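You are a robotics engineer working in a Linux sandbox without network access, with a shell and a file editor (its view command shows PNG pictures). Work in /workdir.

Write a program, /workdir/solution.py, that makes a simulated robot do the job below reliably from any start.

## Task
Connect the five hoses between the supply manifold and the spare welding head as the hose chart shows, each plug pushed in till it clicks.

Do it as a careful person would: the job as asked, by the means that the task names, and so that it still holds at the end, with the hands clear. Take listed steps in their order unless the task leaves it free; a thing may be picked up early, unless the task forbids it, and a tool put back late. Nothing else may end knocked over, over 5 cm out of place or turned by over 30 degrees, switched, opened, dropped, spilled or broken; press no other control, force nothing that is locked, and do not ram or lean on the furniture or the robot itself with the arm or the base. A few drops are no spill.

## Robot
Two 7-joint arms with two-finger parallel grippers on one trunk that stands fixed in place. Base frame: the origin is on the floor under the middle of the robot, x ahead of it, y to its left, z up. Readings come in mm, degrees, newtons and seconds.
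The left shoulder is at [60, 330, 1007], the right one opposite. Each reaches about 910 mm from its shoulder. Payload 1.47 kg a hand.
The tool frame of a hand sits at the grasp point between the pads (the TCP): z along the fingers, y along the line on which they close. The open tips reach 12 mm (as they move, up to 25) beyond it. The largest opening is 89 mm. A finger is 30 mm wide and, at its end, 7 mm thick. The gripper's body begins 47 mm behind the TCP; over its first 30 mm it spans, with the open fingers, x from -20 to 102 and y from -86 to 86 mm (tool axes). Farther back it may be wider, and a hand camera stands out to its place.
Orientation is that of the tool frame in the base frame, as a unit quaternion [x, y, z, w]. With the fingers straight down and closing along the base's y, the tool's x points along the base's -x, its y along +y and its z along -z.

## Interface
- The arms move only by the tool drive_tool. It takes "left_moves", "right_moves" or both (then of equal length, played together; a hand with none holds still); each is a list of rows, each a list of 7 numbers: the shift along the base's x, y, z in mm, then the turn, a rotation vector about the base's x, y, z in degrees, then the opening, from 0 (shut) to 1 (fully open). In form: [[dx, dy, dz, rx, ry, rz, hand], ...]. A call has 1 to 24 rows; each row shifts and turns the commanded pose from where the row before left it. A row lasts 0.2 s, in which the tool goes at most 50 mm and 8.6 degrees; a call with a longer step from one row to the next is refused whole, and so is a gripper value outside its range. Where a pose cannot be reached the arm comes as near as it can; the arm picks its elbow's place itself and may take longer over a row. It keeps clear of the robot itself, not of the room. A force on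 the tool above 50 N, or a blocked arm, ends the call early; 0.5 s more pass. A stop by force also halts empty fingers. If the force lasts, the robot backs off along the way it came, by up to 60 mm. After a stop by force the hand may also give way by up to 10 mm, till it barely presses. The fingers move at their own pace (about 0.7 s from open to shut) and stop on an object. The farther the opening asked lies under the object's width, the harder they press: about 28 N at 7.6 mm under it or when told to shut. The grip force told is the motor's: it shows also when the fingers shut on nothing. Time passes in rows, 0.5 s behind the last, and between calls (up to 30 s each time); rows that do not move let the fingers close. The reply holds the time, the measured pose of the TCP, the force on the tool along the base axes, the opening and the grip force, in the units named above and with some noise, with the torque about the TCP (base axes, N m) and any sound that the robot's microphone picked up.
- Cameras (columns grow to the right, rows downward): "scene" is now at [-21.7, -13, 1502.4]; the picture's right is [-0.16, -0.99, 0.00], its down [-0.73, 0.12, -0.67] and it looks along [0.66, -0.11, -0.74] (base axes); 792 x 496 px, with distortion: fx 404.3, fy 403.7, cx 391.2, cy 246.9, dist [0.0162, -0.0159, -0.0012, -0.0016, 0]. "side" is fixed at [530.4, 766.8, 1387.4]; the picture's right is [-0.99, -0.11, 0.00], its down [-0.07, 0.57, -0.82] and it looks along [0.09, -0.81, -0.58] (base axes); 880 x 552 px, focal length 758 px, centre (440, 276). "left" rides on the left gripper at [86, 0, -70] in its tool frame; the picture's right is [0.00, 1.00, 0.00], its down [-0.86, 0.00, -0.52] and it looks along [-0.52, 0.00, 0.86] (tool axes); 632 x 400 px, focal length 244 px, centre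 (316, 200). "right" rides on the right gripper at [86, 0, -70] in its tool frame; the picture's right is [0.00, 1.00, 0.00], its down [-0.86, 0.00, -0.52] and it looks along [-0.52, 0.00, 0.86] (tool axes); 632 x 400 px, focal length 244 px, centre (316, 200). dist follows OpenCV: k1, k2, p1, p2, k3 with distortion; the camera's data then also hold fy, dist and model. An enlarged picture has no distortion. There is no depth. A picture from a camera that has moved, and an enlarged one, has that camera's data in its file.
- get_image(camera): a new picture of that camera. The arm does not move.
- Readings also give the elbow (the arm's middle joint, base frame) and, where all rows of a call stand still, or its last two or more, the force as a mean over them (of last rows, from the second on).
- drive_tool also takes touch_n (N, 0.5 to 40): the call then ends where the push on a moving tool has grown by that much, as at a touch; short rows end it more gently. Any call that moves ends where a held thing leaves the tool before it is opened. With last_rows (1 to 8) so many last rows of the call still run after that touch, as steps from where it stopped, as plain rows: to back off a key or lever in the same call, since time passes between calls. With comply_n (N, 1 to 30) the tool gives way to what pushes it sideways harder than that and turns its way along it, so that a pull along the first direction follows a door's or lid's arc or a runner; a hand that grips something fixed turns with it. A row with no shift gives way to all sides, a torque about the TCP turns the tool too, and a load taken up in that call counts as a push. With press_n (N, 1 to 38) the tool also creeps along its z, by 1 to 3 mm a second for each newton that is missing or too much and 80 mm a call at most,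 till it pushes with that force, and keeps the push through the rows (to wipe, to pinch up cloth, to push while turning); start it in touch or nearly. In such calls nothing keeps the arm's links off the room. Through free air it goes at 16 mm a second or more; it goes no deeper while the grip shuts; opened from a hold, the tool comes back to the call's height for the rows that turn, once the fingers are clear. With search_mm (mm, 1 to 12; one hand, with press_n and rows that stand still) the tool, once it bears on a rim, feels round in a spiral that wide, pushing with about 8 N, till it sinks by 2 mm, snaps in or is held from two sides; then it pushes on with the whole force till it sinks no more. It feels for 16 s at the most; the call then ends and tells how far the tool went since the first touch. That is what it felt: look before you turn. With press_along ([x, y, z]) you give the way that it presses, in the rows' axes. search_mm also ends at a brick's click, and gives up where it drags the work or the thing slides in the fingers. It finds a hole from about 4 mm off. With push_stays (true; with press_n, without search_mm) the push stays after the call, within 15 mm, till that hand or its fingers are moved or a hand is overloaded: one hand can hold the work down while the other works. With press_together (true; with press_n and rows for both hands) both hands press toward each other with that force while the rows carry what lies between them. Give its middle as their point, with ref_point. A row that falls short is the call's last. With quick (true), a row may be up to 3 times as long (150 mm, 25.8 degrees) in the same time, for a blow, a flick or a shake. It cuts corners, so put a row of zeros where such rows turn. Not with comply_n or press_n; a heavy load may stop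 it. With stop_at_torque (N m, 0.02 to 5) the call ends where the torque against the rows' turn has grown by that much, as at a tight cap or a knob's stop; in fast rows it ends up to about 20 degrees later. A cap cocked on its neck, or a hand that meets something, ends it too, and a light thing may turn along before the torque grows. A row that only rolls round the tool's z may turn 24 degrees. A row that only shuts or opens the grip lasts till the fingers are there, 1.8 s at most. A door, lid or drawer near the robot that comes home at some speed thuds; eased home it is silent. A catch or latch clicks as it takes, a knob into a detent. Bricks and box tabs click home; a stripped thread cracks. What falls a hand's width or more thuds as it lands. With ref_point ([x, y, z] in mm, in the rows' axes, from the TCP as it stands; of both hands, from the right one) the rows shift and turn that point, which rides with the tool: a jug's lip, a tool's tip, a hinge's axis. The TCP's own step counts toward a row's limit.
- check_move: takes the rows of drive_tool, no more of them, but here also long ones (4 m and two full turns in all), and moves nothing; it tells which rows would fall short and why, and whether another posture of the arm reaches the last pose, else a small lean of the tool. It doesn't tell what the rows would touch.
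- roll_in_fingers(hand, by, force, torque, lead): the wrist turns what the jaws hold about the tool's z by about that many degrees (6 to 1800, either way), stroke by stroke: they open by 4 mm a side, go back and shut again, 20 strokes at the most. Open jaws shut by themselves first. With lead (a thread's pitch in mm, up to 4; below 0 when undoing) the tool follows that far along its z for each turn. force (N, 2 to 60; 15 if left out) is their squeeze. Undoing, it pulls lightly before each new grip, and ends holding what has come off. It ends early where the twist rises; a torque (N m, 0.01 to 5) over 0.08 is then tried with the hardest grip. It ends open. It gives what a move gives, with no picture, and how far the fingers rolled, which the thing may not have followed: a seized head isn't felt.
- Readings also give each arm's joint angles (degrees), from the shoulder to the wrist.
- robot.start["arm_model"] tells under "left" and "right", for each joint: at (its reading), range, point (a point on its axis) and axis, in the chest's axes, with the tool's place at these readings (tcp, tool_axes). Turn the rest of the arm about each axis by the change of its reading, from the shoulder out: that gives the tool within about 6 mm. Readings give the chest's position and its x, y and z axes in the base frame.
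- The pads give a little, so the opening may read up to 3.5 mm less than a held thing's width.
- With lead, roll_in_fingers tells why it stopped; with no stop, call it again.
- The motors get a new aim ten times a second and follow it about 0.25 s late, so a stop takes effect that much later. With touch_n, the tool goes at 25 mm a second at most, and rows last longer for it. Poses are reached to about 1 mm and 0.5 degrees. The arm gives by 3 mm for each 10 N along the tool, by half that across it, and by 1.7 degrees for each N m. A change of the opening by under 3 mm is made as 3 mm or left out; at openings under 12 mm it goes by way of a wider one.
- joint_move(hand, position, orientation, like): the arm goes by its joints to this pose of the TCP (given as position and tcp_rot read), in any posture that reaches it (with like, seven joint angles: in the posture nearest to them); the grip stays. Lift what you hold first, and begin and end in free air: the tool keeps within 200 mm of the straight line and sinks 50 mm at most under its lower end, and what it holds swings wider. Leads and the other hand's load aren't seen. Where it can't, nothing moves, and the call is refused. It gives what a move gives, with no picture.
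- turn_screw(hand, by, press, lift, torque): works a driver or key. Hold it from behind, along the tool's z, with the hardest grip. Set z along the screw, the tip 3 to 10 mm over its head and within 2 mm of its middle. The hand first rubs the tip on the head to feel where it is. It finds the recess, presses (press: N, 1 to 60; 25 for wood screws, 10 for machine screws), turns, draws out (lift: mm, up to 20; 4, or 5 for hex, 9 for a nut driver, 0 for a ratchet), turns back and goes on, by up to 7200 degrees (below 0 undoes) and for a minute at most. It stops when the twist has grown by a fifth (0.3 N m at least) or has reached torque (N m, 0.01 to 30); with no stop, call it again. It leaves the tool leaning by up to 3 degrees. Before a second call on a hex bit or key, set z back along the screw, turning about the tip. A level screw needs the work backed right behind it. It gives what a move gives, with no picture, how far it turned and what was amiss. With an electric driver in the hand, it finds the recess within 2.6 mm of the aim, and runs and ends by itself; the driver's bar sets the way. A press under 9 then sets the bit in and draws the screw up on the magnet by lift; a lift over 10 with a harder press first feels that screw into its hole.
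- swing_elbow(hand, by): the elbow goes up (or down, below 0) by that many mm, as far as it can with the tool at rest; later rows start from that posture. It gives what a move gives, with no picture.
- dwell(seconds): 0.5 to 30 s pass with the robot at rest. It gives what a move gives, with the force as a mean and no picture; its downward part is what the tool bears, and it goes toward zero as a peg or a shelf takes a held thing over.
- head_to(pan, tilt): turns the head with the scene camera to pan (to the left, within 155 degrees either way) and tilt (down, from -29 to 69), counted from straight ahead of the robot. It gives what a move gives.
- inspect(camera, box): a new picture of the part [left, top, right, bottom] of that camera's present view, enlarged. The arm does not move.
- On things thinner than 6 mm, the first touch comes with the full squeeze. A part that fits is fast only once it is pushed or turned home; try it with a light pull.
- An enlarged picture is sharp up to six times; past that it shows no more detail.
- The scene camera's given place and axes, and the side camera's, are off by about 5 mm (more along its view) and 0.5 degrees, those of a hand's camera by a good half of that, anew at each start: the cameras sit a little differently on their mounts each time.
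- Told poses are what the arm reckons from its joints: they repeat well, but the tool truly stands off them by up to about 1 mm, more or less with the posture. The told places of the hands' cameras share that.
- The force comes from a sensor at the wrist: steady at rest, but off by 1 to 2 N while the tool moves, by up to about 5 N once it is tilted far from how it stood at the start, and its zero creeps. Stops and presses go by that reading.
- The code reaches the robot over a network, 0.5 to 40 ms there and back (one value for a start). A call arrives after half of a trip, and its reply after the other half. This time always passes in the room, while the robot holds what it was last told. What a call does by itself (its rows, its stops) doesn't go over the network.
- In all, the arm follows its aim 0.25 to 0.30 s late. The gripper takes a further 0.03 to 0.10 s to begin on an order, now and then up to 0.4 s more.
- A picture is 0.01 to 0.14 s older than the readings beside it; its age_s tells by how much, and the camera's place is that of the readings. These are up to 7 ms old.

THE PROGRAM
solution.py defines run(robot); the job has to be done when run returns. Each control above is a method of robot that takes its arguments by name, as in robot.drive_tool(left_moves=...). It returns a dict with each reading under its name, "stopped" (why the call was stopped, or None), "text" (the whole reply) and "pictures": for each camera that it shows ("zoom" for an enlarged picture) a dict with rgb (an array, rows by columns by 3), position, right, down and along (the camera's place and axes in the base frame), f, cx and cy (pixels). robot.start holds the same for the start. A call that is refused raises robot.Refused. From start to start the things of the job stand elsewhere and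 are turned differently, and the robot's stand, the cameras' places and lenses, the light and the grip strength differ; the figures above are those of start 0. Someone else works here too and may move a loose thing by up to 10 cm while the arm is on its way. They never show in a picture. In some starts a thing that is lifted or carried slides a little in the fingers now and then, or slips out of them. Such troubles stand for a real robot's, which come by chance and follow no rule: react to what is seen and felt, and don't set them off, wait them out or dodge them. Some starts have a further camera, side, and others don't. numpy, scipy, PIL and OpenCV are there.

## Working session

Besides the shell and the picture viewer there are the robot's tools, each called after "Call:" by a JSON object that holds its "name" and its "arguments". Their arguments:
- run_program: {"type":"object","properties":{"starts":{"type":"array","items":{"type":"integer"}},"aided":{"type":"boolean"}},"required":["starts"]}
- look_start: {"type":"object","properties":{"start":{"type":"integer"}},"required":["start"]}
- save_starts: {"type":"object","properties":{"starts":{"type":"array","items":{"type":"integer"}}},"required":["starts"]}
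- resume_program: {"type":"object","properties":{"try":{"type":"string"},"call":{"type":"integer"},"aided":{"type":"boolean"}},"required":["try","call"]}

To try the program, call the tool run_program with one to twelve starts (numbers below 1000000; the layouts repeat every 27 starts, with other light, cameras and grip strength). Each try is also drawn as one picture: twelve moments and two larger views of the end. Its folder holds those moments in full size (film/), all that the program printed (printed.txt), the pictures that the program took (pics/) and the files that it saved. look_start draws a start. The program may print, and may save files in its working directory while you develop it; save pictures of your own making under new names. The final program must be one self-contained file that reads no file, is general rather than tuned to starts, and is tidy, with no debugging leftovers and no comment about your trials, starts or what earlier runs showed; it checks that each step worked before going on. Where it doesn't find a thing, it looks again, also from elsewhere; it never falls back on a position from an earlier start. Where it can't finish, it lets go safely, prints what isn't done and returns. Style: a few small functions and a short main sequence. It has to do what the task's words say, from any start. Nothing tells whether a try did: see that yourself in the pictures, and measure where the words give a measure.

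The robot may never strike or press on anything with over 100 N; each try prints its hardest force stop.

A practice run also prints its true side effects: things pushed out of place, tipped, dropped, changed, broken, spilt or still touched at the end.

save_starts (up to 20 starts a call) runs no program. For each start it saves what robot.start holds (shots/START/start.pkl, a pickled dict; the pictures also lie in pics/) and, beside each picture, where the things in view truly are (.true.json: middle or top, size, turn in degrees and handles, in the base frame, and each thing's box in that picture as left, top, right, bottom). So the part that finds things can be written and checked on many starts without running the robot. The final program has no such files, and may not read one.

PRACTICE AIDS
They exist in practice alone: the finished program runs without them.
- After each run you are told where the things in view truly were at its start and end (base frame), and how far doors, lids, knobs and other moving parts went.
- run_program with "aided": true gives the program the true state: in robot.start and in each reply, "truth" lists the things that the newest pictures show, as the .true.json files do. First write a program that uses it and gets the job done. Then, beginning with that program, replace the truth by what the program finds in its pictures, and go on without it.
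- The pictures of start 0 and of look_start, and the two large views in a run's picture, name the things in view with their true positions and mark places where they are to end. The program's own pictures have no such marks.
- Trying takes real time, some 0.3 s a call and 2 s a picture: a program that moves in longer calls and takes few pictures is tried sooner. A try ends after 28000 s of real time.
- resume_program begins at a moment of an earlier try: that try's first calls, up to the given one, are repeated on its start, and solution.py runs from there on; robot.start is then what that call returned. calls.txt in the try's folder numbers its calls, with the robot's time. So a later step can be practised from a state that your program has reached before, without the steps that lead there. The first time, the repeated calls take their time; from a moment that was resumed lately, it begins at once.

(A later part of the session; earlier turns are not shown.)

```bash
cd /workdir && ls && wc -l parts/*.py && cat parts/10_base.py parts/20_ports.py
```

```text
__pycache__
build.sh
exp.py
explib.py
geo.py
old
parts
pics
runs
shots
solution.py
start0
tmp
tools_m.py
  155 parts/10_base.py
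   66 parts/20_ports.py
   80 parts/30_plugs.py
   85 parts/40_arm.py
  106 parts/50_cell.py
  244 parts/60_steps.py
   40 parts/90_dev.py
  776 total
"""Connect the five hoses between the welding head and the supply manifold.

For every hose end, one hand picks the hose off the table just behind the plug and holds the plug up.
The other hand takes the plug by its sleeve, feels it into its port and pushes till it clicks.
Lengths are in mm and angles in degrees, in the base frame unless said otherwise.
"""
from collections import namedtuple
from contextlib import suppress

import cv2
import numpy as np
from scipy import ndimage
from scipy.optimize import least_squares
from scipy.spatial.transform import Rotation

# The left hand serves the welding head, the right hand the manifold. Ports are listed from left to right.
PORT_LABELS = {"left": ["NOZZLE", "COOL IN", "COOL OUT", "PURGE", "CROSS JET"],
               "right": ["WATER OUT", "WATER BACK", "ARGON", "JET AIR", "DRY AIR"]}
CHART = {"blue": {"left": "COOL IN", "right": "WATER OUT"},
         "red": {"left": "COOL OUT", "right": "WATER BACK"},
         "green": {"left": "NOZZLE", "right": "ARGON"},
         "yellow": {"left": "CROSS JET", "right": "JET AIR"},
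         "white": {"left": "PURGE", "right": "DRY AIR"}}
SIDE = {"left": 1, "right": -1}
OTHER = {"left": "right", "right": "left"}

TABLE_Z = 740
TABLE_BROWN = np.array([95.0, 68.0, 54.0])
PORT_Z = TABLE_Z + 58
PORT_STEPS = 48 * np.arange(2, -3, -1)
SLEEVE_WIDTH, SLEEVE_LENGTH, TIP_LENGTH = 14, 28, 14
X, Y, Z = np.eye(3)

# Boxes round the solid parts of each block, from the mouth of its middle port: (inward, left, up).
SOLIDS = {"left": [((8, -131, -40), (82, 131, 42)), ((10, 131, -38), (80, 220, 38)), ((22, -186, -26), (68, -131, 24))],
          "right": [((8, -135, -40), (100, 135, 42))]}

FULL_OPEN = 89
HOSE_OPEN, PLUG_OPEN = 24, 34
FINGER_REACH = 25  # of the nearly shut fingertips beyond the TCP
ARM_REACH = 705  # from the shoulder, level, with the fingers pointing down
CAMERA_MOUNT = np.array([86.0, 0.0, -70.0])
HANDOVER = np.array([655.0, 0.0, 920.0])
PLUG_TILT = 30  # of the fingers while they hold a plug level
PLUG_SEAT = np.array([16.0, 0.0, -9.0])  # of the level sleeve from the TCP: its front end clears the fingers

DRAG_COST = 6
WAIT = {"blue": 0, "red": 0, "yellow": 0, "white": 10, "green": 20}  # hoses that span other ports go on later
MAX_TRIES = 22

Block = namedtuple("Block", "mouths axis")  # of the five ports, and the way into them
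Plug = namedtuple("Plug", "centre axis score")  # middle of the sleeve, direction of the tip
Spot = namedtuple("Spot", "cost colour hand point azimuth plug")  # where to grip a hose; no plug: only to drag it


class Setback(Exception):
    """A step did not work; the hands let go and the job goes on from a new look."""


# ---------------------------------------------------------------- geometry

def unit(v):
    return v / np.linalg.norm(v, axis=-1, keepdims=True)


def dot(a, b):
    return (a * b).sum(-1, keepdims=True)


def turn(axis, degrees):
    return Rotation.from_rotvec(axis * degrees, degrees=True)


def heading(degrees):
    a = np.radians(degrees)
    return np.stack([np.cos(a), np.sin(a), 0 * a], -1)


def bearing(v):
    return np.degrees(np.arctan2(v[..., 1], v[..., 0]))


def nearest_turn(degrees, to):
    return degrees + 360 * round((to - degrees) / 360)


def grid(*ranges):
    return np.stack(np.meshgrid(*ranges, indexing="ij"), -1).astype(float)


def level_patch(centre, half_x, half_y, step=2):
    return centre + grid(np.arange(-half_x, half_x + 1, step), np.arange(-half_y, half_y + 1, step), [0])[:, :, 0]


def around(centre, axis, offsets, normal=Z):
    """Points at (along, across) offsets from each centre, in the plane of its axis square to the normal."""
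    across = unit(np.cross(normal, axis))
    offsets = np.reshape(offsets, (-1, 2))
    return centre[..., None, :] + axis[..., None, :] * offsets[:, :1] + across[..., None, :] * offsets[:, 1:]


def tool(azimuth=0, tilt=0, roll=0):
    """Fingers down with the hand camera towards the azimuth; tilt swings the fingertips that way too."""
    return turn(Z, azimuth) * turn(X, roll) * turn(Y, -tilt) * turn(X, 180)


# ---------------------------------------------------------------- pictures

def ramp(value, low, high):
    return np.clip((value - low) / (high - low), 0, 1)


def colour_layers(rgb):
    """How much each pixel of a balanced picture looks like each hose, any hose, bare metal and the table."""
    r, g, b = np.moveaxis(rgb, -1, 0)
    low, high = rgb.min(-1), rgb.max(-1)
    grey = ramp(b / (r + 10), 0.64, 0.78) * ramp(low / (high + 10), 0.55, 0.7)
    layers = {"blue": ramp((b - np.maximum(r, g)) / (b + 25), 0.1, 0.28),
              "green": ramp((g - np.maximum(r, b)) / (g + 25), 0.0, 0.18),
              "red": ramp((r - g - 1.5 * abs(g - b)) / (r + 25), 0.15, 0.36),
              "yellow": ramp((g - b - 1.5 * abs(r - g)) / (r + 25), 0.06, 0.24),
              "white": grey * ramp(low, 65, 100)}
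    hose = np.maximum.reduce(list(layers.values()))
    return {**layers, "hose": hose, "metal": grey * ramp(low, 35, 60),
            "table": ramp((r - b) / (r + 25), 0.12, 0.22) * (1 - hose)}


class Picture:
    """A picture whose layers are read at points in space."""

    def __init__(self, data, shift=0):
        self.origin = np.array(data["position"]) + shift
        self.axes = np.array([data["right"], data["down"], data["along"]])
        self.f, self.middle = data["f"], np.array([data["cx"], data["cy"]]) - 0.5
        rgb = cv2.GaussianBlur(np.asarray(data["rgb"], np.float32), (0, 0), 0.7)
        self.layers = dict(zip("rgb", np.moveaxis(rgb, -1, 0)))
        table = grid(np.arange(480, 760, 5), np.arange(-520, 520, 5), [TABLE_Z])
        seen = np.stack([self.read(channel, table) for channel in "rgb"], -1).reshape(-1, 3)
        brown = seen[(seen[:, 0] > 1.25 * seen[:, 2] + 8) & (seen[:, 1] < 1.8 * seen[:, 2])]
        if len(brown) > 20:
            rgb *= TABLE_BROWN / np.median(brown, 0)
        self.layers.update(colour_layers(rgb))

    def pixel(self, points):
        local = (points - self.origin) @ self.axes.T
        return self.middle + self.f * local[..., :2] / np.maximum(local[..., 2:], 1e-3)

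    def box(self, points):
        """The part of the picture that holds these points."""
        pixels = np.clip(self.pixel(points).reshape(-1, 2), 0, self.layers["r"].shape[::-1])
        return [int(value) for value in (*pixels.min(0), *pixels.max(0))]

    def read(self, layer, points):
        columns, rows = np.moveaxis(self.pixel(points), -1, 0)
        return ndimage.map_coordinates(self.layers[layer], [rows, columns], order=1)


def camera_error(picture, position, rotation, gap):
    """How far the hand camera sits from its told place (tool axes), from the outline of the open fingers."""
    inner, outer = gap / 2, gap / 2 + 7.5
    edges = [((15, y, 12), X) for y in np.linspace(inner + 2.5, outer - 1.5, 8)]
    edges += [((x, inner, 10.5), -Y) for x in np.linspace(-12, 12, 8)]
    edges += [((15, outer, z), Y) for z in np.linspace(-6, 9, 8)]
    points, outward = (np.concatenate([part, np.multiply(part, [1, -1, 1])]) for part in zip(*edges))
    best = np.zeros(3)
    for step in (1.0, 0.25):
        errors = best + grid(*[np.arange(-9, 10) * step] * 3).reshape(-1, 3)
        inside, outside = (position + rotation.apply(points + side * outward) - rotation.apply(errors)[:, None]
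                           for side in (-0.7 * step, 0.7 * step))
        contrast = np.log((picture.read("r", outside) + 10) / (picture.read("r", inside) + 10))
        best = errors[np.argmax(np.tanh(2 * contrast).sum(1))]
    return best


def find_row(pictures, side):
    """The rough middle of a row of five blue collars on one side of the table, or None."""
    points = grid(np.arange(600, 880, 1.5), side * np.arange(-130, 480, 1.5), [PORT_Z])[:, :, 0]
    blue, table = (np.max([picture.read(layer, points) for picture in pictures], 0) for layer in ("blue", "table"))
    spots = np.minimum(ndimage.gaussian_filter(blue, 2.5), 0.6) - ndimage.uniform_filter(blue, (5, 31))
    spots = ndimage.maximum_filter(spots - ndimage.uniform_filter(table, (9, 31)), 3)
    rows = sum(np.roll(spots, round(step / 1.5), 1) for step in PORT_STEPS) * (side * points[..., 1] > 0)
    return points.reshape(-1, 3)[rows.argmax()] if rows.max() > 0.7 else None


def bore_likeness(picture, places):
    """How much each place looks like a port's mouth: a dark bore in a bright rim in a blue collar."""
    circle = heading(np.arange(0, 360, 20.0))[:, [2, 0, 1]]
    places = places[..., None, :]
    rim, bore, core = (picture.read("b", places + radius * circle) for radius in (5.0, 3.5, 1.5))
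    contrast = np.tanh(np.log((rim + 20) / ((bore + core) / 2 + 20))).mean(-1)
    return contrast * ramp(picture.read("blue", places + 7 * circle).mean(-1), 0.1, 0.5)


def find_bores(picture, rough):
    """Lines of sight (port index, origin, direction) to the bores of the row near a rough middle."""
    rows = level_patch(rough, 36, 20, 1).reshape(-1, 1, 3) + PORT_STEPS[:, None] * Y
    row = rows[np.clip(bore_likeness(picture, rows), 0, 1).sum(1).argmax()]
    for index, place in enumerate(row):
        for step in (0.5, 0.08):
            places = place + grid([0], *[np.arange(-10, 11) * step] * 2).reshape(-1, 3)
            likeness = bore_likeness(picture, places)
            place = places[likeness.argmax()]
        if likeness.max() > 0.3:
            yield index, picture.origin, unit(place - picture.origin)


def fit_ports(pictures, rough):
    """The block whose row of ports lies near a rough place, or None if too few bores are clear."""
    sights = [sight for picture in pictures for sight in find_bores(picture, rough)]
    if len({k for k, _, _ in sights}) < 3:
        return None
    index, origins, rays = (np.array(column) for column in zip(*sights))

    def mouths(row):
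        return row[:3] + PORT_STEPS[:, None] * heading(row[3] + 90)

    def misses(row):
        return np.cross(mouths(row)[index] - origins, rays).ravel()

    fit = least_squares(misses, [*rough, 0], loss="cauchy", f_scale=0.4)
    return Block(mouths(fit.x), heading(fit.x[3]))
```

```bash
cd /workdir && cat parts/30_plugs.py parts/40_arm.py
```

```text
def find_plugs(pictures, colour, points, axes):
    """Plugs of a colour on a grid of points (2 mm apart in each level) and along any of the axes, best first."""
    blob = np.min([ndimage.gaussian_filter(picture.read(colour, points), 2.2, axes=(0, 1)) for picture in pictures], 0)
    peaks = points[(blob > 0.7) & (blob > ndimage.maximum_filter(blob, 5) - 0.03)
                   & (ndimage.uniform_filter(blob, 25, axes=(0, 1)) < 0.55)]
    peaks = peaks[::len(peaks) * len(axes) // 100000 + 1]
    centres, axes = np.broadcast_arrays(peaks[:, None], axes)
    parts = [(colour, [-11, -6, 0, 6, 11], [-5.5, -5, 0, 5, 5.5], 0.6), (colour, [-8, 0, 8], [-10.5, 10.5], -0.35),
             ("metal", [19, 22, 25], [0], 0.15), ("metal", [-18], [0], 0.1), (colour, [-20, 20], [-7.5, 7.5], -0.25),
             (colour, [-27, -32, -37], [-1.5, 1.5], 0.2), (colour, [33, 38], [-1.5, 1.5], -0.2)]
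    scores = np.mean([sum(weight * picture.read(layer, around(centres, axes, grid(along, across), picture.origin - centres)).mean(-1)
                          for layer, along, across, weight in parts) for picture in pictures], 0)
    plugs = []
    while scores.size and scores.max() > 0.72:
        i, j = np.unravel_index(scores.argmax(), scores.shape)
        plugs.append(Plug(centres[i, j], axes[i, j], scores[i, j]))
        scores[np.linalg.norm(peaks - peaks[i], axis=1) < 12] = 0
    return plugs


def fit_sleeve(pictures, colour, plug, gripped=False):
    """The plug moved till its sleeve fits the outline in the pictures; the score is the share of edges that agree.

    Fingers leave only the sleeve's front and its two rims in sight, so a gripped plug is shifted but not turned.
    """
    sides = [(along, 7.03 * side, 0, 0, side) for along in np.linspace(10 if gripped else -11, 12.5, 7) for side in (1, -1)]
    rims = [(13.85 * end, across * side, np.sqrt(6.4 ** 2 - across ** 2), end, 0)
            for end, across in ((1, 5), (1, 5.5), (-1, 5.3), (-1, 2), (-1, 0.7)) for side in (1, -1)]
    along, aside, height, end, side = np.array(sides + rims).T[..., None]
    origins = np.array([picture.origin for picture in pictures])[:, None]
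    centre, axis = plug.centre, plug.axis
    for reach, layers in ((6, [colour]), (3, [colour]), (1.2, "rgb"), (0.6, "rgb"), (0.6, "rgb")):
        across = unit(np.cross(origins - centre, axis))
        points, outward = centre + along * axis + aside * across, end * axis + side * across
        points = points + height * np.sign(dot(points - origins, outward)) * np.cross(axis, across)
        steps = np.arange(-reach, reach, 0.02)
        lines = points[:, :, None] + steps[:, None] * outward[:, :, None]
        profiles = [[picture.read(layer, line) for picture, line in zip(pictures, lines)] for layer in layers]
        slopes = ndimage.gaussian_filter1d(profiles, 8 * reach, order=1, mode="nearest")
        shifts = steps[(np.linalg.norm(slopes, axis=0) if layers == "rgb" else -slopes[0]).argmax(-1), None]
        rays = unit(points - origins)
        normals = outward - dot(outward, rays) * rays
        effect = np.concatenate([normals, along / 14 * normals * (not gripped)], -1).reshape(-1, 6)
        wanted = (shifts * dot(outward, normals)).ravel()
        change = np.zeros(6)
        for strictness in range(8):
            weighted = effect.T / (1 + ((effect @ change - wanted) / reach * strictness) ** 2)
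            change = np.linalg.solve(weighted @ effect + 0.01 * reach ** 2 * np.eye(6), weighted @ wanted)
        centre, axis = centre + change[:3], unit(axis + change[3:] / 14)
    return Plug(centre, axis, np.mean(abs(effect @ change - wanted) < 0.3))


def seat_gap(picture, colour, mouth, axis):
    """How far the plug in a port stands out from its seat, seen from above; None if the port is empty."""
    view = picture.origin - mouth
    backs = around(mouth - SLEEVE_LENGTH * axis, axis, grid(np.arange(-13, 3, 0.2), np.arange(-3, 3.1, 0.5)), view)
    body, inside, outside = (picture.read(colour, around(backs, axis, grid(along, [-5.7, 5.7]), view)).mean(-1)
                             for along in ([6, 11, 16, 21], [0.3, 0.7, 1.5, 3], [-0.3, -0.7, -1.5, -3]))
    scores = body * (inside - outside)
    return (mouth - backs[scores.argmax()]) @ axis - SLEEVE_LENGTH if scores.max() > 0.3 else None


def trace_hose(picture, colour, plug, length=150):
    """Points 5 mm apart along the hose from the back of a plug on."""
    paths = (plug.centre - 22 * plug.axis)[None, None]
    ways, scores = np.array([bearing(-plug.axis)]), np.zeros(1)
    bends = np.arange(-12, 13, 3)
    for _ in range(length // 5):
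        ways = (ways[:, None] + bends).ravel()
        paths = np.repeat(paths, len(bends), 0)
        ends = paths[:, -1] + 5 * heading(ways)
        own = picture.read(colour, around(ends, heading(ways), grid([0], [-2, 0, 2]))).mean(1)
        scores = (scores[:, None] - (bends / 18) ** 2).ravel() + np.maximum(own, 0.4 * picture.read("hose", ends))
        order = np.argsort(-scores)
        _, first = np.unique(np.c_[ends[order] // 1.5, ways[order] // 6], axis=0, return_index=True)
        keep = order[np.sort(first)[:80]]
        paths, ways, scores = np.concatenate([paths, ends[:, None]], 1)[keep], ways[keep], scores[keep]
    return paths[0]


# ---------------------------------------------------------------- one arm

class Arm:
    """Moves, grip and camera of one hand. Its azimuth counts on through whole turns of the wrist."""

    def __init__(self, robot, name):
        self.robot, self.name, self.side = robot, name, SIDE[name]
        self.shoulder = np.array([60, 330 * self.side, 1007])
        self.opening, self.camera_error = FULL_OPEN, np.zeros(3)
        self.azimuth = self.side * robot.start[name + "_joint angles"][6]
        self.note(robot.start)
        self.first_view = Picture(robot.start["pictures"][name]), self.position, self.rotation

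    def note(self, reply):
        self.position = np.array(reply[self.name + "_position"])
        self.rotation = Rotation.from_quat(reply[self.name + "_tcp_rot"])
        self.gap = reply[self.name + "_finger_gap"]
        self.force = np.array(reply[self.name + "_contact_force"])
        self.azimuth = nearest_turn(bearing(self.rotation.apply(X)), self.azimuth)

    def drive(self, shifts, turns=None, **options):
        """Play rows of shifts and turns; returns the last reply, which tells of any stop."""
        turns = np.zeros_like(shifts) if turns is None else turns
        rows = np.c_[shifts, turns, np.full(len(shifts), self.opening / FULL_OPEN)].tolist()
        for first in range(0, len(rows), 24):
            reply = self.robot.drive_tool(**{self.name + "_moves": rows[first:first + 24]}, **options)
            self.note(reply)
            if reply["stopped"]:
                break
        return reply

    def move(self, position, rotation=None, azimuth=None, step=40, slack=6, **options):
        """Go straight to a pose, the wrist turning to that azimuth; a stop or a miss is a setback."""
        if rotation is None:
            rotation, azimuth = self.rotation, self.azimuth
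        azimuth = nearest_turn(bearing(rotation.apply(X)), azimuth or 0)
        lean = turn(Z, -self.azimuth) * self.rotation
        swing = (turn(Z, -azimuth) * rotation * lean.inv()).as_rotvec(degrees=True)
        spin, shift = azimuth - self.azimuth, position - self.position
        count = int(max(np.linalg.norm(shift) / step, (abs(spin) + np.linalg.norm(swing)) / min(7, step / 2))) + 1
        parts = np.linspace(0, 1, count + 1)[:, None]
        poses = turn(Z, self.azimuth + parts * spin) * turn(swing, parts) * lean
        turns = (poses[1:] * poses[:-1].inv()).as_rotvec(degrees=True)
        reply = self.drive(np.tile(shift / count, (count, 1)), turns, **options)
        if reply["stopped"] or np.linalg.norm(position - self.position) > slack:
            raise Setback(f"the {self.name} hand did not arrive ({reply['stopped'] or 'out of reach'})")

    def carry(self, position, rotation=None, azimuth=None):
        """Move with a hose in the fingers, stopping where it catches."""
        self.move(position, rotation, azimuth, step=10, touch_n=7)
        if self.gap < 3:
            raise Setback(f"the hose slipped from the {self.name} hand")

    def grip(self, opening):
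        self.opening = opening
        self.drive(np.zeros((1, 3)))

    def release(self):
        self.grip(HOSE_OPEN + 2)
        self.move(self.position - 80 * self.rotation.apply(Z), step=20, slack=np.inf)

    def park(self):
        """Rise clear of the work and go where the head camera sees the whole table."""
        if self.position[2] < 890:
            self.move(np.r_[self.position[:2], 900], step=25, slack=np.inf)
        self.move(np.array([340, 480 * self.side, 1000]), tool(), slack=np.inf)

    def look(self, points=None):
        """A picture from the hand camera, enlarged round the points if there are any."""
        if points is None:
            data = self.robot.get_image(camera=self.name)["pictures"][self.name]
        else:
            picture, position, rotation = self.first_view
            box = picture.box(position + (rotation * self.rotation.inv()).apply(points.reshape(-1, 3) - self.position))
            data = self.robot.inspect(camera=self.name, box=box)["pictures"]["zoom"]
        return Picture(data, self.rotation.apply(self.camera_error))

    def to_tool(self, plug):
        return plug._replace(centre=self.rotation.inv().apply(plug.centre - self.position),
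                             axis=self.rotation.inv().apply(plug.axis))

    def to_base(self, plug):
        return plug._replace(centre=self.position + self.rotation.apply(plug.centre), axis=self.rotation.apply(plug.axis))
```

```bash
cd /workdir && cat parts/50_cell.py parts/60_steps.py
```

```text
# ---------------------------------------------------------------- the table and where to grip

class Bench:
    """The two blocks, which ports are filled, and the search for places to grip a hose."""

    def __init__(self, blocks, arms):
        self.blocks, self.arms = blocks, arms
        self.filled = set()  # (colour, hand) of the ports that have their plug in them
        self.tried = []  # spots that have not led to a connection

    def port(self, colour, hand):
        block = self.blocks[hand]
        return block.mouths[PORT_LABELS[hand].index(CHART[colour][hand])], block.axis

    def open_ends(self):
        return [(colour, hand) for colour in CHART for hand in SIDE if (colour, hand) not in self.filled]

    def solid(self, points, margin=0):
        """Whether any of the points lies in a block or in a connected plug."""
        boxes = [(block.mouths[2], block.axis, box) for hand, block in self.blocks.items() for box in SOLIDS[hand]]
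        boxes += [(*self.port(*end), ((-40, -7, -7), (8, 7, 7))) for end in self.filled]
        for origin, axis, (low, high) in boxes:
            local = (points - origin) @ np.array([axis, np.cross(Z, axis), Z]).T
            if ((local > np.subtract(low, margin)) & (local < np.add(high, margin))).all(-1).any():
                return True
        return False

    def hidden(self, picture, point):
        return self.solid(point + np.arange(0, 200, 3)[:, None] * unit(picture.origin - point), 2)

    def rate(self, picture, colour, hand, point, way):
        """The cost of gripping the hose at a point with the hand camera that way, and the hand's azimuth."""
        arm = self.arms[hand]
        reach = np.linalg.norm((point - arm.shoulder)[:2])
        easy = bearing(point - arm.shoulder) - 22 * arm.side
        wanted = nearest_turn(bearing(way), easy)
        azimuth = np.clip(wanted, easy - 160, easy + 160)
        fingers = around(point + 55 * Z, heading(azimuth), grid([-16, 0, 16], np.linspace(-45, 45, 7)))
        body = around(point + 78 * Z, heading(azimuth), np.r_[grid([-30, 0, 30], np.linspace(-62, 62, 7)).reshape(-1, 2),
                                                             grid([55, 80, 104], [-20, 20]).reshape(-1, 2)])
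        if reach > ARM_REACH or self.solid(np.r_[fingers, body], 7) \
                or picture.read(colour, around(point, way, grid([-10, -5, 0, 5, 10], [0]))).mean() < 0.6:
            return np.inf, azimuth
        pads = around(point, heading(azimuth), grid(np.arange(-21, 22, 3), [-21, -17, -13, -9, 9, 13, 17, 21]))
        clutter = np.maximum(picture.read("hose", pads), picture.read("metal", pads)).mean()
        repeats = sum(3 if np.linalg.norm(spot.point - point) < 30 else 0.7 for spot in self.tried if spot.colour == colour)
        return (30 * clutter + 8 * (1 - picture.read("table", pads).mean()) + ((wanted - azimuth) / 15) ** 2
                + max(0, reach - 660) / 30 + repeats), azimuth

    def plug_spots(self, picture, colour, area):
        """Places a little behind a loose plug. A hand whose partner has no port for the plug can only drag it."""
        for plug in find_plugs([picture], colour, area + 7 * Z, heading(np.arange(0, 360, 7.5))):
            if self.hidden(picture, plug.centre):
                continue
            path = trace_hose(picture, colour, plug)
            path += (path - picture.origin) * 4 / (picture.origin[2] - path[0, 2])
            unseen = np.cumsum(1 - picture.read(colour, path))
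            for i in range(10, 25):
                way = unit(path[i - 3] - path[i + 3])
                bend = np.degrees(np.arccos(np.clip(way @ plug.axis, -1, 1)))
                shape = ((5 * i - 70) / 35) ** 2 + (bend / 30) ** 2 + 0.5 * (unseen[i] - unseen[1]) + 10 * max(0, 1 - plug.score)
                for hand in SIDE:
                    cost, azimuth = self.rate(picture, colour, hand, path[i], way)
                    if (colour, OTHER[hand]) in self.filled:
                        yield Spot(cost + shape + self.drag_cost(colour) - 1, colour, hand, path[i], azimuth, None)
                    else:
                        yield Spot(cost + shape, colour, hand, path[i], azimuth, plug)

    def drag_cost(self, colour):
        return DRAG_COST + 2 * sum(spot.colour == colour and spot.plug is None for spot in self.tried)

    def drag_spots(self, picture, colour, area):
        """Places anywhere on a hose by which it can be drawn into the open."""
        points = area + 3 * Z
        ridge = ndimage.gaussian_filter(picture.read(colour, points), 1.5)
        points = points[(ridge > 0.45) & (ridge < 0.95) & ((ridge == ndimage.maximum_filter(ridge, (1, 5)))
                                                           | (ridge == ndimage.maximum_filter(ridge, (5, 1))))]
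        centres, ways = np.broadcast_arrays(points[:, None], heading(np.arange(0, 180, 7.5)))
        scores = (picture.read(colour, around(centres, ways, grid(np.arange(-21, 22, 7), [-2, 2]))).mean(-1)
                  * picture.read("table", around(centres, ways, grid([-14, 0, 14], [-10, 10]))).mean(-1))
        fixed = [self.port(colour, hand)[0] for hand in SIDE if (colour, hand) in self.filled]
        pieces = np.flatnonzero(scores.max(1, initial=0) > 0.6)
        for i in pieces[::len(pieces) // 60 + 1]:
            if self.hidden(picture, points[i]):
                continue
            extra = self.drag_cost(colour) + abs(points[i, 0] - 670) / 60 \
                + sum(max(0, 170 - np.linalg.norm(points[i] - mouth)) / 20 for mouth in fixed)
            for hand in SIDE:
                for sense in (1, -1):
                    cost, azimuth = self.rate(picture, colour, hand, points[i], sense * ways[i, scores[i].argmax()])
                    yield Spot(cost + extra + abs(azimuth) / 200, colour, hand, points[i], azimuth, None)

    def spots(self, pictures, colour, area):
        found = [spot for picture in pictures for spot in self.plug_spots(picture, colour, area)]
        if min([spot.cost for spot in found], default=np.inf) > DRAG_COST:
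            found += [spot for picture in pictures for spot in self.drag_spots(picture, colour, area)]
        return [spot for spot in found if np.isfinite(spot.cost)]

    def best_spot(self, pictures):
        """The cheapest spot on the hoses still to do, a hose that is half done first; None if there is none."""
        area = level_patch(np.array([660, 0, TABLE_Z]), 220, 560)
        colours = [colour for colour, _ in self.open_ends()]
        spots = [spot for colour in dict.fromkeys(colours) for spot in self.spots(pictures, colour, area)]
        return min(spots, key=lambda spot: spot.cost + WAIT[spot.colour] + 6 * colours.count(spot.colour), default=None)


# ---------------------------------------------------------------- steps

def scene_pictures(robot, boxes, shifts):
    return [Picture(robot.inspect(camera="scene", box=box)["pictures"]["zoom"], shift) for box, shift in zip(boxes, shifts)]


def look_down(arm, camera, points=None):
    """Put the hand camera at a place, looking straight down, and take a picture."""
    rotation = tool(0, PLUG_TILT)
    arm.move(camera - rotation.apply(CAMERA_MOUNT), rotation, slack=np.inf)
    return arm.look(points)


def measure_block(arm, scene):
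    """Calibrate the hand camera on the fingers and find the ports on this hand's side; None if they are not seen."""
    rough = find_row(scene, arm.side)
    for x, y in ((600, 200), (640, 280), (560, 120)):
        picture = look_down(arm, np.array([x, y * arm.side, PORT_Z + 230]))
        arm.camera_error = camera_error(picture, arm.position, arm.rotation, arm.gap)
        rough = find_row([picture], arm.side) if rough is None else rough
        if rough is None:
            continue
        pictures = [look_down(arm, rough + [-105, aside, 175], level_patch(rough, 40, 125, 5)) for aside in (-50, 50)]
        block, rough = fit_ports(pictures, rough), None
        if block is not None:
            return block
    return None


def pick_hose(bench, spot):
    """Look at the spot from above, grip the hose there and lift it; returns the spot as it was seen."""
    arm = bench.arms[spot.hand]
    arm.opening = FULL_OPEN
    picture = look_down(arm, spot.point + 240 * Z)
    near = [seen for seen in bench.spots([picture], spot.colour, level_patch(np.r_[spot.point[:2], TABLE_Z], 180, 220))
            if seen.hand == spot.hand and seen.cost < spot.cost + 6]
    if not near:
        raise Setback(f"no place to grip the {spot.colour} hose where it was seen")
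    spot = min(near, key=lambda seen: seen.cost + np.linalg.norm(seen.point - spot.point) / 50)
    bench.tried[-1] = spot
    touch = np.r_[spot.point[:2], TABLE_Z + FINGER_REACH]
    arm.opening = HOSE_OPEN
    arm.move(touch + 125 * Z, tool(spot.azimuth), spot.azimuth)
    arm.move(touch + 50 * Z, step=20)
    way = touch + 4 * Z - arm.position
    arm.drive(np.r_[np.tile(way / 12, (12, 1)), np.tile(-0.7 * Z, (12, 1))], touch_n=4)
    if arm.position[2] > touch[2] + 8:
        raise Setback(f"something is in the way of the {spot.colour} hose")
    arm.grip(0)
    if not 3.5 < arm.gap < 8:
        raise Setback(f"the fingers closed to {arm.gap} mm instead of on the {spot.colour} hose")
    return spot


def drag_hose(arm, spot):
    """Draw the hose away from the blocks and towards the middle of the table."""
    y = spot.point[1]
    target = np.array([570, y - np.sign(y) * np.clip(abs(y), 90, 200), TABLE_Z + 55])
    arm.carry(arm.position + 20 * Z)
    arm.carry(target)


def present_plug(holder, spot):
    """Hold the plug level at the handover place, the hand rolled out of the way and pitched against the droop."""
    plug = holder.to_tool(spot.plug)
    length = np.linalg.norm(plug.centre[:2])
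    droop = 0.43 * (length - 57) + np.clip(-holder.side * bearing(plug.axis), 0, 35)
    rotation = turn(Y, -droop) * tool(roll=-85 * holder.side)
    grip = HANDOVER - turn(Y, -0.45 * droop).apply(length * X)
    holder.carry(holder.position + 25 * Z)
    holder.carry(np.array([min(holder.position[0], 590), 0.7 * holder.position[1], 860]))
    holder.carry(grip - rotation.apply((FINGER_REACH - 3) * Z), rotation)


def find_held_plug(taker, holder, colour):
    """Find the plug that the other hand holds up, from two places above it; that hand levels it if need be."""
    space = HANDOVER + grid(np.arange(-50, 41, 2), np.arange(-80, 81, 2), np.arange(-90, 41, 3))
    axes = Rotation.from_euler("yz", grid(np.arange(-15, 61, 15), np.arange(-60, 61, 7.5)).reshape(-1, 2), degrees=True).apply(X)
    for _ in range(3):
        pictures = [look_down(taker, HANDOVER + [-10, aside * taker.side, 195], level_patch(HANDOVER, 70, 100, 10))
                    for aside in (0, 120)]
        plugs = [fit_sleeve(pictures, colour, plug) for plug in find_plugs(pictures, colour, space, axes)[:3]]
        plug = max(plugs, key=lambda plug: plug.score, default=None)
        if plug is None or plug.score < 0.55:
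            raise Setback(f"the {colour} plug is not seen in the air")
        if plug.axis[0] > 0.9 and np.linalg.norm(plug.centre - HANDOVER) < 55:
            return plug
        levelling = Rotation.align_vectors([X], [plug.axis])[0]
        holder.carry(HANDOVER + levelling.apply(holder.position - plug.centre), levelling * holder.rotation)
    raise Setback(f"the {colour} plug does not hang level")


def take_plug(taker, holder, colour):
    """Take the plug by its sleeve and free the other hand; returns the plug in the tool's axes."""
    taker.opening = PLUG_OPEN
    plug = find_held_plug(taker, holder, colour)
    aim = turn(Z, bearing(plug.axis)) * turn(Y, -np.degrees(np.arcsin(plug.axis[2])))
    rotation = aim * tool(0, PLUG_TILT, -10 * taker.side)
    position = plug.centre - (rotation * tool(0, PLUG_TILT).inv()).apply(PLUG_SEAT)
    taker.move(position - 50 * rotation.apply(Z), rotation, step=25)
    taker.move(position, rotation, step=8, slack=3)
    taker.grip(0)
    if not 11 < taker.gap < 16:
        gap = taker.gap
        taker.release()
        raise Setback(f"the fingers closed to {gap} mm instead of on the {colour} plug")
    plug = taker.to_tool(plug)
    holder.release()
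    holder.park()
    return Plug(plug.centre * [1, 0, 1], unit(plug.axis * [1, 0, 1]), plug.score)


def recheck_plug(arm, colour, held):
    """Where the plug sits in the fingers now, in the tool's axes."""
    was = arm.to_base(held)
    seen = fit_sleeve([arm.look(level_patch(was.centre, 26, 26))], colour, was, gripped=True)
    if seen.score < 0.5 or arm.gap < 11:
        raise Setback(f"the {colour} plug is not seen in the fingers")
    return arm.to_tool(seen)


def enter_port(arm, colour, held, mouth, axis):
    """Carry the plug to its port and feel its tip in."""
    level = tool(bearing(axis), PLUG_TILT)
    rotation = Rotation.align_vectors([axis], [level.apply(held.axis)])[0] * level

    def position(depth):
        return mouth + (depth - SLEEVE_LENGTH / 2 - TIP_LENGTH) * axis - rotation.apply(held.centre)

    arm.carry(position(-20) + 70 * Z, rotation)
    arm.carry(position(-20))
    for _ in range(3):
        held = recheck_plug(arm, colour, held)
        arm.move(position(-6), rotation, step=5)
        arm.move(position(-1.5), rotation, step=2)
        arm.drive(np.zeros((2, 3)), press_n=12, search_mm=5, press_along=axis.tolist())
        offset = arm.position - position(0)
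        if offset @ axis > 4 and np.linalg.norm(np.cross(offset, axis)) < 7:
            return
        arm.move(arm.position - 20 * axis, step=5)
    raise Setback(f"the {colour} plug does not find its port")


def push_home(arm, axis):
    """Push the plug on and tell whether it clicked. The push leans upwards since the wrist bends down under it."""
    return "snap" in arm.drive(np.zeros((12, 3)), press_n=30, press_along=unit(axis + 0.3 * Z).tolist())["text"]


def seat_plugs(bench, arm, colours):
    """Look at these ports from above, note which are filled, and push in the plugs that stand out."""
    block = bench.blocks[arm.name]
    for last_look in (False, False, True):
        arm.opening = FULL_OPEN
        picture = look_down(arm, block.mouths[2] - 30 * block.axis + 200 * Z, level_patch(block.mouths[2] - 20 * X, 35, 115, 5))
        gaps = {colour: seat_gap(picture, colour, *bench.port(colour, arm.name)) for colour in colours}
        bench.filled -= {(colour, arm.name) for colour in colours}
        bench.filled |= {(colour, arm.name) for colour in colours if gaps[colour] is not None}
        loose = [colour for colour in colours if (gaps[colour] or 0) > (2.7 if last_look else 1.5)]
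        if last_look or not loose:
            arm.park()
            return loose
        for colour in loose:
            mouth, axis = bench.port(colour, arm.name)
            rotation = tool(bearing(axis), PLUG_TILT)
            ferrule = mouth - (gaps[colour] + SLEEVE_LENGTH / 2 + 24) * axis - turn(Z, bearing(axis)).apply(PLUG_SEAT)
            arm.opening = 28
            arm.move(ferrule - 50 * rotation.apply(Z), rotation, step=25)
            arm.move(ferrule, step=8)
            arm.grip(0)
            if arm.gap > 7:
                push_home(arm, axis)
            arm.release()


def let_go(arm):
    """Lay down what the hand holds, clear of the blocks, and park it."""
    if arm.opening == 0 and arm.gap > 3 and arm.position[2] > TABLE_Z + 60:
        place = np.array([min(arm.position[0], 640), arm.position[1], TABLE_Z + 50])
        with suppress(Setback):
            arm.carry(np.r_[place[:2], arm.position[2]], tool(arm.azimuth), arm.azimuth)
            arm.carry(place)
    with suppress(Setback):
        if arm.opening == 0:
            arm.release()
        arm.park()


def connect_end(bench, spot):
    holder, taker = bench.arms[spot.hand], bench.arms[OTHER[spot.hand]]
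    colour = spot.colour
    spot = pick_hose(bench, spot)
    if spot.plug is None:
        drag_hose(holder, spot)
        let_go(holder)
        return
    present_plug(holder, spot)
    held = take_plug(taker, holder, colour)
    mouth, axis = bench.port(colour, taker.name)
    enter_port(taker, colour, held, mouth, axis)
    clicked = push_home(taker, axis)
    bench.filled.add((colour, taker.name))
    bench.tried = [earlier for earlier in bench.tried if earlier.colour != colour]
    taker.release()
    if clicked:
        taker.park()
    else:
        seat_plugs(bench, taker, [colour])


def run(robot):
    arms = {hand: Arm(robot, hand) for hand in SIDE}
    for arm in arms.values():
        arm.park()
    robot.head_to(pan=0, tilt=50)
    scene = Picture(robot.get_image(camera="scene")["pictures"]["scene"])
    boxes = [scene.box(level_patch(np.array([660, 260 * side, TABLE_Z]), 220, 320, 20)) for side in SIDE.values()]
    pictures = scene_pictures(robot, boxes, [0, 0])
    blocks, shifts = {}, []
    for hand, arm in arms.items():
        blocks[hand] = measure_block(arm, pictures)
        arm.park()
        if blocks[hand] is None:
            print(f"not done: no hose is connected, since the ports on the {hand} are not seen")
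            return
        seen = fit_ports(pictures, blocks[hand].mouths[2])
        shifts.append(0 if seen is None else blocks[hand].mouths[2] - seen.mouths[2])
    bench = Bench(blocks, arms)
    for _ in range(MAX_TRIES):
        try:
            spot = bench.best_spot(scene_pictures(robot, boxes, shifts)) if bench.open_ends() else None
            if spot is not None:
                bench.tried.append(spot)
                connect_end(bench, spot)
            elif not any([seat_plugs(bench, arm, CHART) for arm in arms.values()]) and not bench.open_ends():
                print("all five hoses are connected")
                return
        except (Setback, robot.Refused) as setback:
            print("setback:", setback)
            for arm in sorted(arms.values(), key=lambda arm: arm.opening == 0):
                let_go(arm)
    for colour, hand in bench.open_ends():
        print(f"not done: {colour} hose to {CHART[colour][hand]}")
```

```bash
cd /workdir && cat parts/90_dev.py build.sh tmp/off.py tmp/f.py tmp/exp1.py; ls runs
```

```text
# ======== dev logging ========
import time as _time
np.set_printoptions(precision=2, suppress=True, linewidth=200)
_T0 = _time.time(); _N = [0]; _CLK = [0]; _P = [0]
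def _fmt(v):
    if isinstance(v, Plug): return 'Plug(%s %s %.2f)' % (v.centre, v.axis.round(3).tolist(), v.score)
    if isinstance(v, Spot): return 'Spot(%.1f %s %s %s az%.0f %s)' % (v.cost, v.colour, v.hand, v.point.round(), v.azimuth, _fmt(v.plug))
    if isinstance(v, Block): return 'Block(%s yaw %.2f)' % (v.mouths[2], bearing(v.axis))
    if isinstance(v, list): return '[' + ', '.join(map(_fmt, v)) + ']'
    return str(v)
def _log(*a): print('  #%d t%.0f' % (_N[0], _CLK[0]), *a)
def _wrap(owner, name):
    f = getattr(owner, name) if owner else globals()[name]
    def g(*a, **k):
        r = f(*a, **k); _log(name, '->', _fmt(r)); return r
    setattr(owner, name, g) if owner else globals().__setitem__(name, g)
for _n in 'camera_error fit_ports find_row pick_hose fit_sleeve take_plug recheck_plug push_home seat_gap'.split(): _wrap(None, _n)
_wrap(Bench, 'best_spot')
class _Robot:
    def __init__(s, r): s.r = r; s.start = r.start
    def __getattr__(s, n):
        if n == 'Refused': return s.r.Refused
        def f(**k):
            r = getattr(s.r, n)(**k); _N[0] += 1; _CLK[0] = r.get('clock', _CLK[0])
            extra = [l[:90].replace('the force on the tool changed by as much as was asked','TOUCH') for l in r['text'].split('\n') if l and not l.startswith(('left_', 'right_', 'chest', 'head pan', 'clock', 'left joints', 'right joints'))]
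            if n == 'drive_tool':
                h = 'left' if 'left_moves' in k else 'right'; rows = np.array(k[h + '_moves'])
                print('      .%d t%.0f %s n%d d%s %s-> %s F%s gap%.1f q%s %s' % (_N[0], _CLK[0], h[0], len(rows), rows[:, :3].sum(0).round(1), 'T%s ' % k['touch_n'] if 'touch_n' in k else 'P%s ' % k['press_n'] if 'press_n' in k else '',
                      r[h + '_position'], r[h + '_contact_force'], r[h + '_finger_gap'], np.round(r[h + '_joint angles']).astype(int).tolist(), extra or ''))
            else:
                T = [(t['name'][0], t['centre'], t.get('tilt')) for t in r.get('truth', []) if t['name'].endswith('plug') and t['centre'][2] > 765]
                print('      .%d %s %s' % (_N[0], n, k), 'p%d' % _P[0] if n in ('inspect', 'get_image') else '', T or '')
                _P[0] += n in ('inspect', 'get_image')
            return r
        return f
_run = run
def run(robot):
    _run(_Robot(robot)); print('END calls', _N[0], 'clock', _CLK[0], 'real', round(_time.time() - _T0))
#!/bin/bash
cd /workdir
if [ "$1" = final ]; then cat parts/[0-8]*.py > solution.py; else cat parts/[0-9]*.py > solution.py; fi
python3 -m py_compile solution.py && wc -l solution.py
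import sys;sys.path.insert(0,'/workdir')
import glob,json
from geo import load
from tools_m import montage
for f in sorted(glob.glob('/workdir/parts/[0-8]*.py')): exec(compile(open(f).read(),f,'exec'))
PAL={'blue':(255,80,0),'green':(0,220,0),'red':(0,0,255),'yellow':(0,230,230),'white':(255,255,255)}
def paint(p):
    o=sum(p.layers[k][...,None]*np.array(v) for k,v in PAL.items())
    return np.clip(o,0,255).astype(np.uint8)
def truth(s):
    T=[]
    for f in glob.glob(f'/workdir/shots/{s}/pics/*.true.json'):
        for t in json.load(open(f))['things']:
            if t['name'].endswith('plug') and (t['name'].split()[0],t['centre']) not in T: T.append((t['name'].split()[0],t['centre']))
    return T
def handpic(f,e=None):
    c=load(f);p=Picture(c)
    loc=np.array([[0,1,0],[-.8557,0,-.5174],[-.5174,0,.8557]])
    R=Rotation.from_matrix(p.axes.T@loc);pos=p.origin-R.apply([86,0,-70])
    if e is None: e=camera_error(p,pos,R,88.7)
    p.origin=p.origin+R.apply(e);p.rgb=c['rgb']
    return p,e
def rectify(p,P):
    return np.stack([p.read(k,P) for k in 'bgr'],-1).astype(np.uint8)
def drawplug(im,p,pl,col=(255,0,255),k=1):
    q=p.pixel(around(pl.centre,pl.axis,[(14,7),(-14,7),(-14,-7),(14,-7),(14,7),(14,0),(28,0)]))*k
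    cv2.polylines(im,[(q*16).astype(np.int32)],False,col,1,cv2.LINE_AA,4)
    cv2.putText(im,'%.2f'%pl.score,tuple(int(v) for v in q[-1]),0,.4,(255,255,255))
def drawpath(im,p,P,col=(0,0,0)):
    cv2.polylines(im,[(p.pixel(P)*16).astype(np.int32)],False,col,1,cv2.LINE_AA,4)
def pics(run):
    import re
    fs=[f[:-4] for f in glob.glob(f'/workdir/runs/{run}/pics/*.png') if '/000_' not in f]
    return sorted(fs,key=lambda f:int(f.split('/')[-1].split('_')[0]))
from off import *
import time
np.set_printoptions(precision=1,suppress=True,linewidth=200)
class A:
    def __init__(s,h): s.name=h;s.side=SIDE[h];s.shoulder=np.array([60,330*s.side,1007])
blocks={'left':Block(np.array([725.5,220,798])+PORT_STEPS[:,None]*Y,X),'right':Block(np.array([725.5,-160,798])+PORT_STEPS[:,None]*Y,X)}
for s in (2,3,4,7,8,14,17,19):
    P=pics(f'012_start{s}')
    Zs=[Picture(load(p)) for p in P[1:3]]
    print(s,[find_row(Zs,k) for k in (1,-1)],[find_row([Picture(load(P[i]))],k) for i,k in ((3,1),(6,-1))])
    sh=[blocks[h].mouths[2]-fit_ports(Zs,blocks[h].mouths[2]).mouths[2] for h in SIDE];print('  ',sh)
    Zs=[Picture(load(p),k) for p,k in zip(P[1:3],sh)]
    b=Bench(blocks,{h:A(h) for h in SIDE})
    area = level_patch(np.array([660, 0, TABLE_Z]), 220, 560)
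    t=time.time()
    for c in CHART:
        F=[f for z in Zs for f in find_plugs([z],c,area+7*Z,heading(np.arange(0,360,7.5))) if not b.hidden(z,f.centre)]
        S=b.spots(Zs,c,area);m=min(S,key=lambda x:x.cost)
        print('   ',c,[(int(f.centre[0]),int(f.centre[1]),round(float(f.score),2)) for f in F],'%.1f'%m.cost,m.hand,m.point,'drag' if m.plug is None else '')

def run(robot):
    robot=_Robot(robot)
    st=dict(robot.start); st['pictures']={h:robot.get_image(camera=h)['pictures'][h] for h in SIDE}; robot.start=st
    arm=Arm(robot,'left'); arm.opening=0; arm.camera_error=np.array([-0.5,1.25,-0.75])
    mouth=np.array([725.6,123.9,797.7]); axis=X
    def see(tag):
        was=arm.to_base(Plug(np.array([9.,0,15.5]),np.array([.866,0,.5]),0))
        pic=arm.look(level_patch(was.centre,20,12))
        p=fit_sleeve2([pic],'yellow',was,(9.5,12.5)); print(tag,pic.f,_fmt(p),_fmt(arm.to_tool(p))); return arm.to_tool(p)
    held=see('first')
    def pose(depth, offset=(0, 0),pitch=0):
        level = tool(bearing(axis), PLUG_TILT)
        rotation = turn(Y,-pitch)*Rotation.align_vectors([axis], [level.apply(unit(held.axis*[1,0,1]))])[0] * level
        tip = held.centre + (SLEEVE_LENGTH / 2 + TIP_LENGTH) * held.axis
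        return mouth + depth * axis + offset[0] * np.cross(Z, axis) + offset[1] * Z - rotation.apply(tip), rotation
    def rows(*r,**k):
        return arm.drive(np.array(r,float),**k)
    for off,pitch in (((0,0),0),((0,-2.5),0),((0,3.5),3),((1.5,-2),-3),((-2,3),0),((0,-4),4)):
        arm.move(*pose(-5,off,pitch=pitch),step=8)
        arm.move(*pose(-1.5,off,pitch=pitch),step=3)
        f0=arm.force; R=arm.rotation; t=_CLK[0]
        print('START',off,pitch,arm.position-pose(0,pitch=pitch)[0])
        r=rows([0,0,0],[0,0,0],press_n=28,search_mm=5,press_along=[1,0,0])
        print('search',_CLK[0]-t,arm.position-pose(0,pitch=pitch)[0],arm.force-f0,r['left_ft_torque'],(arm.rotation*R.inv()).as_rotvec(degrees=True),'snap' in r['text'],r['stopped'])
        h=see('pushed')
        arm.grip(24)
        p=Plug(mouth-14*X,X,0)
        arm.move(p.centre-PLUG_SEAT,tool(0,30),step=5)
        arm.grip(0)
        r=rows(*[[-2,0,0]]*14)
        print('pull',arm.position,'pop' in r['text'])
        held=see('pulled')
003_start0
004_start0
005_start0
006_start0
007_start0
008_start0
009_start0
010_start0
011_start0
012_start14
012_start17
012_start19
012_start2
012_start3
012_start4
012_start7
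012_start8
013_start0
014_start0
015_start0
016_start0
```

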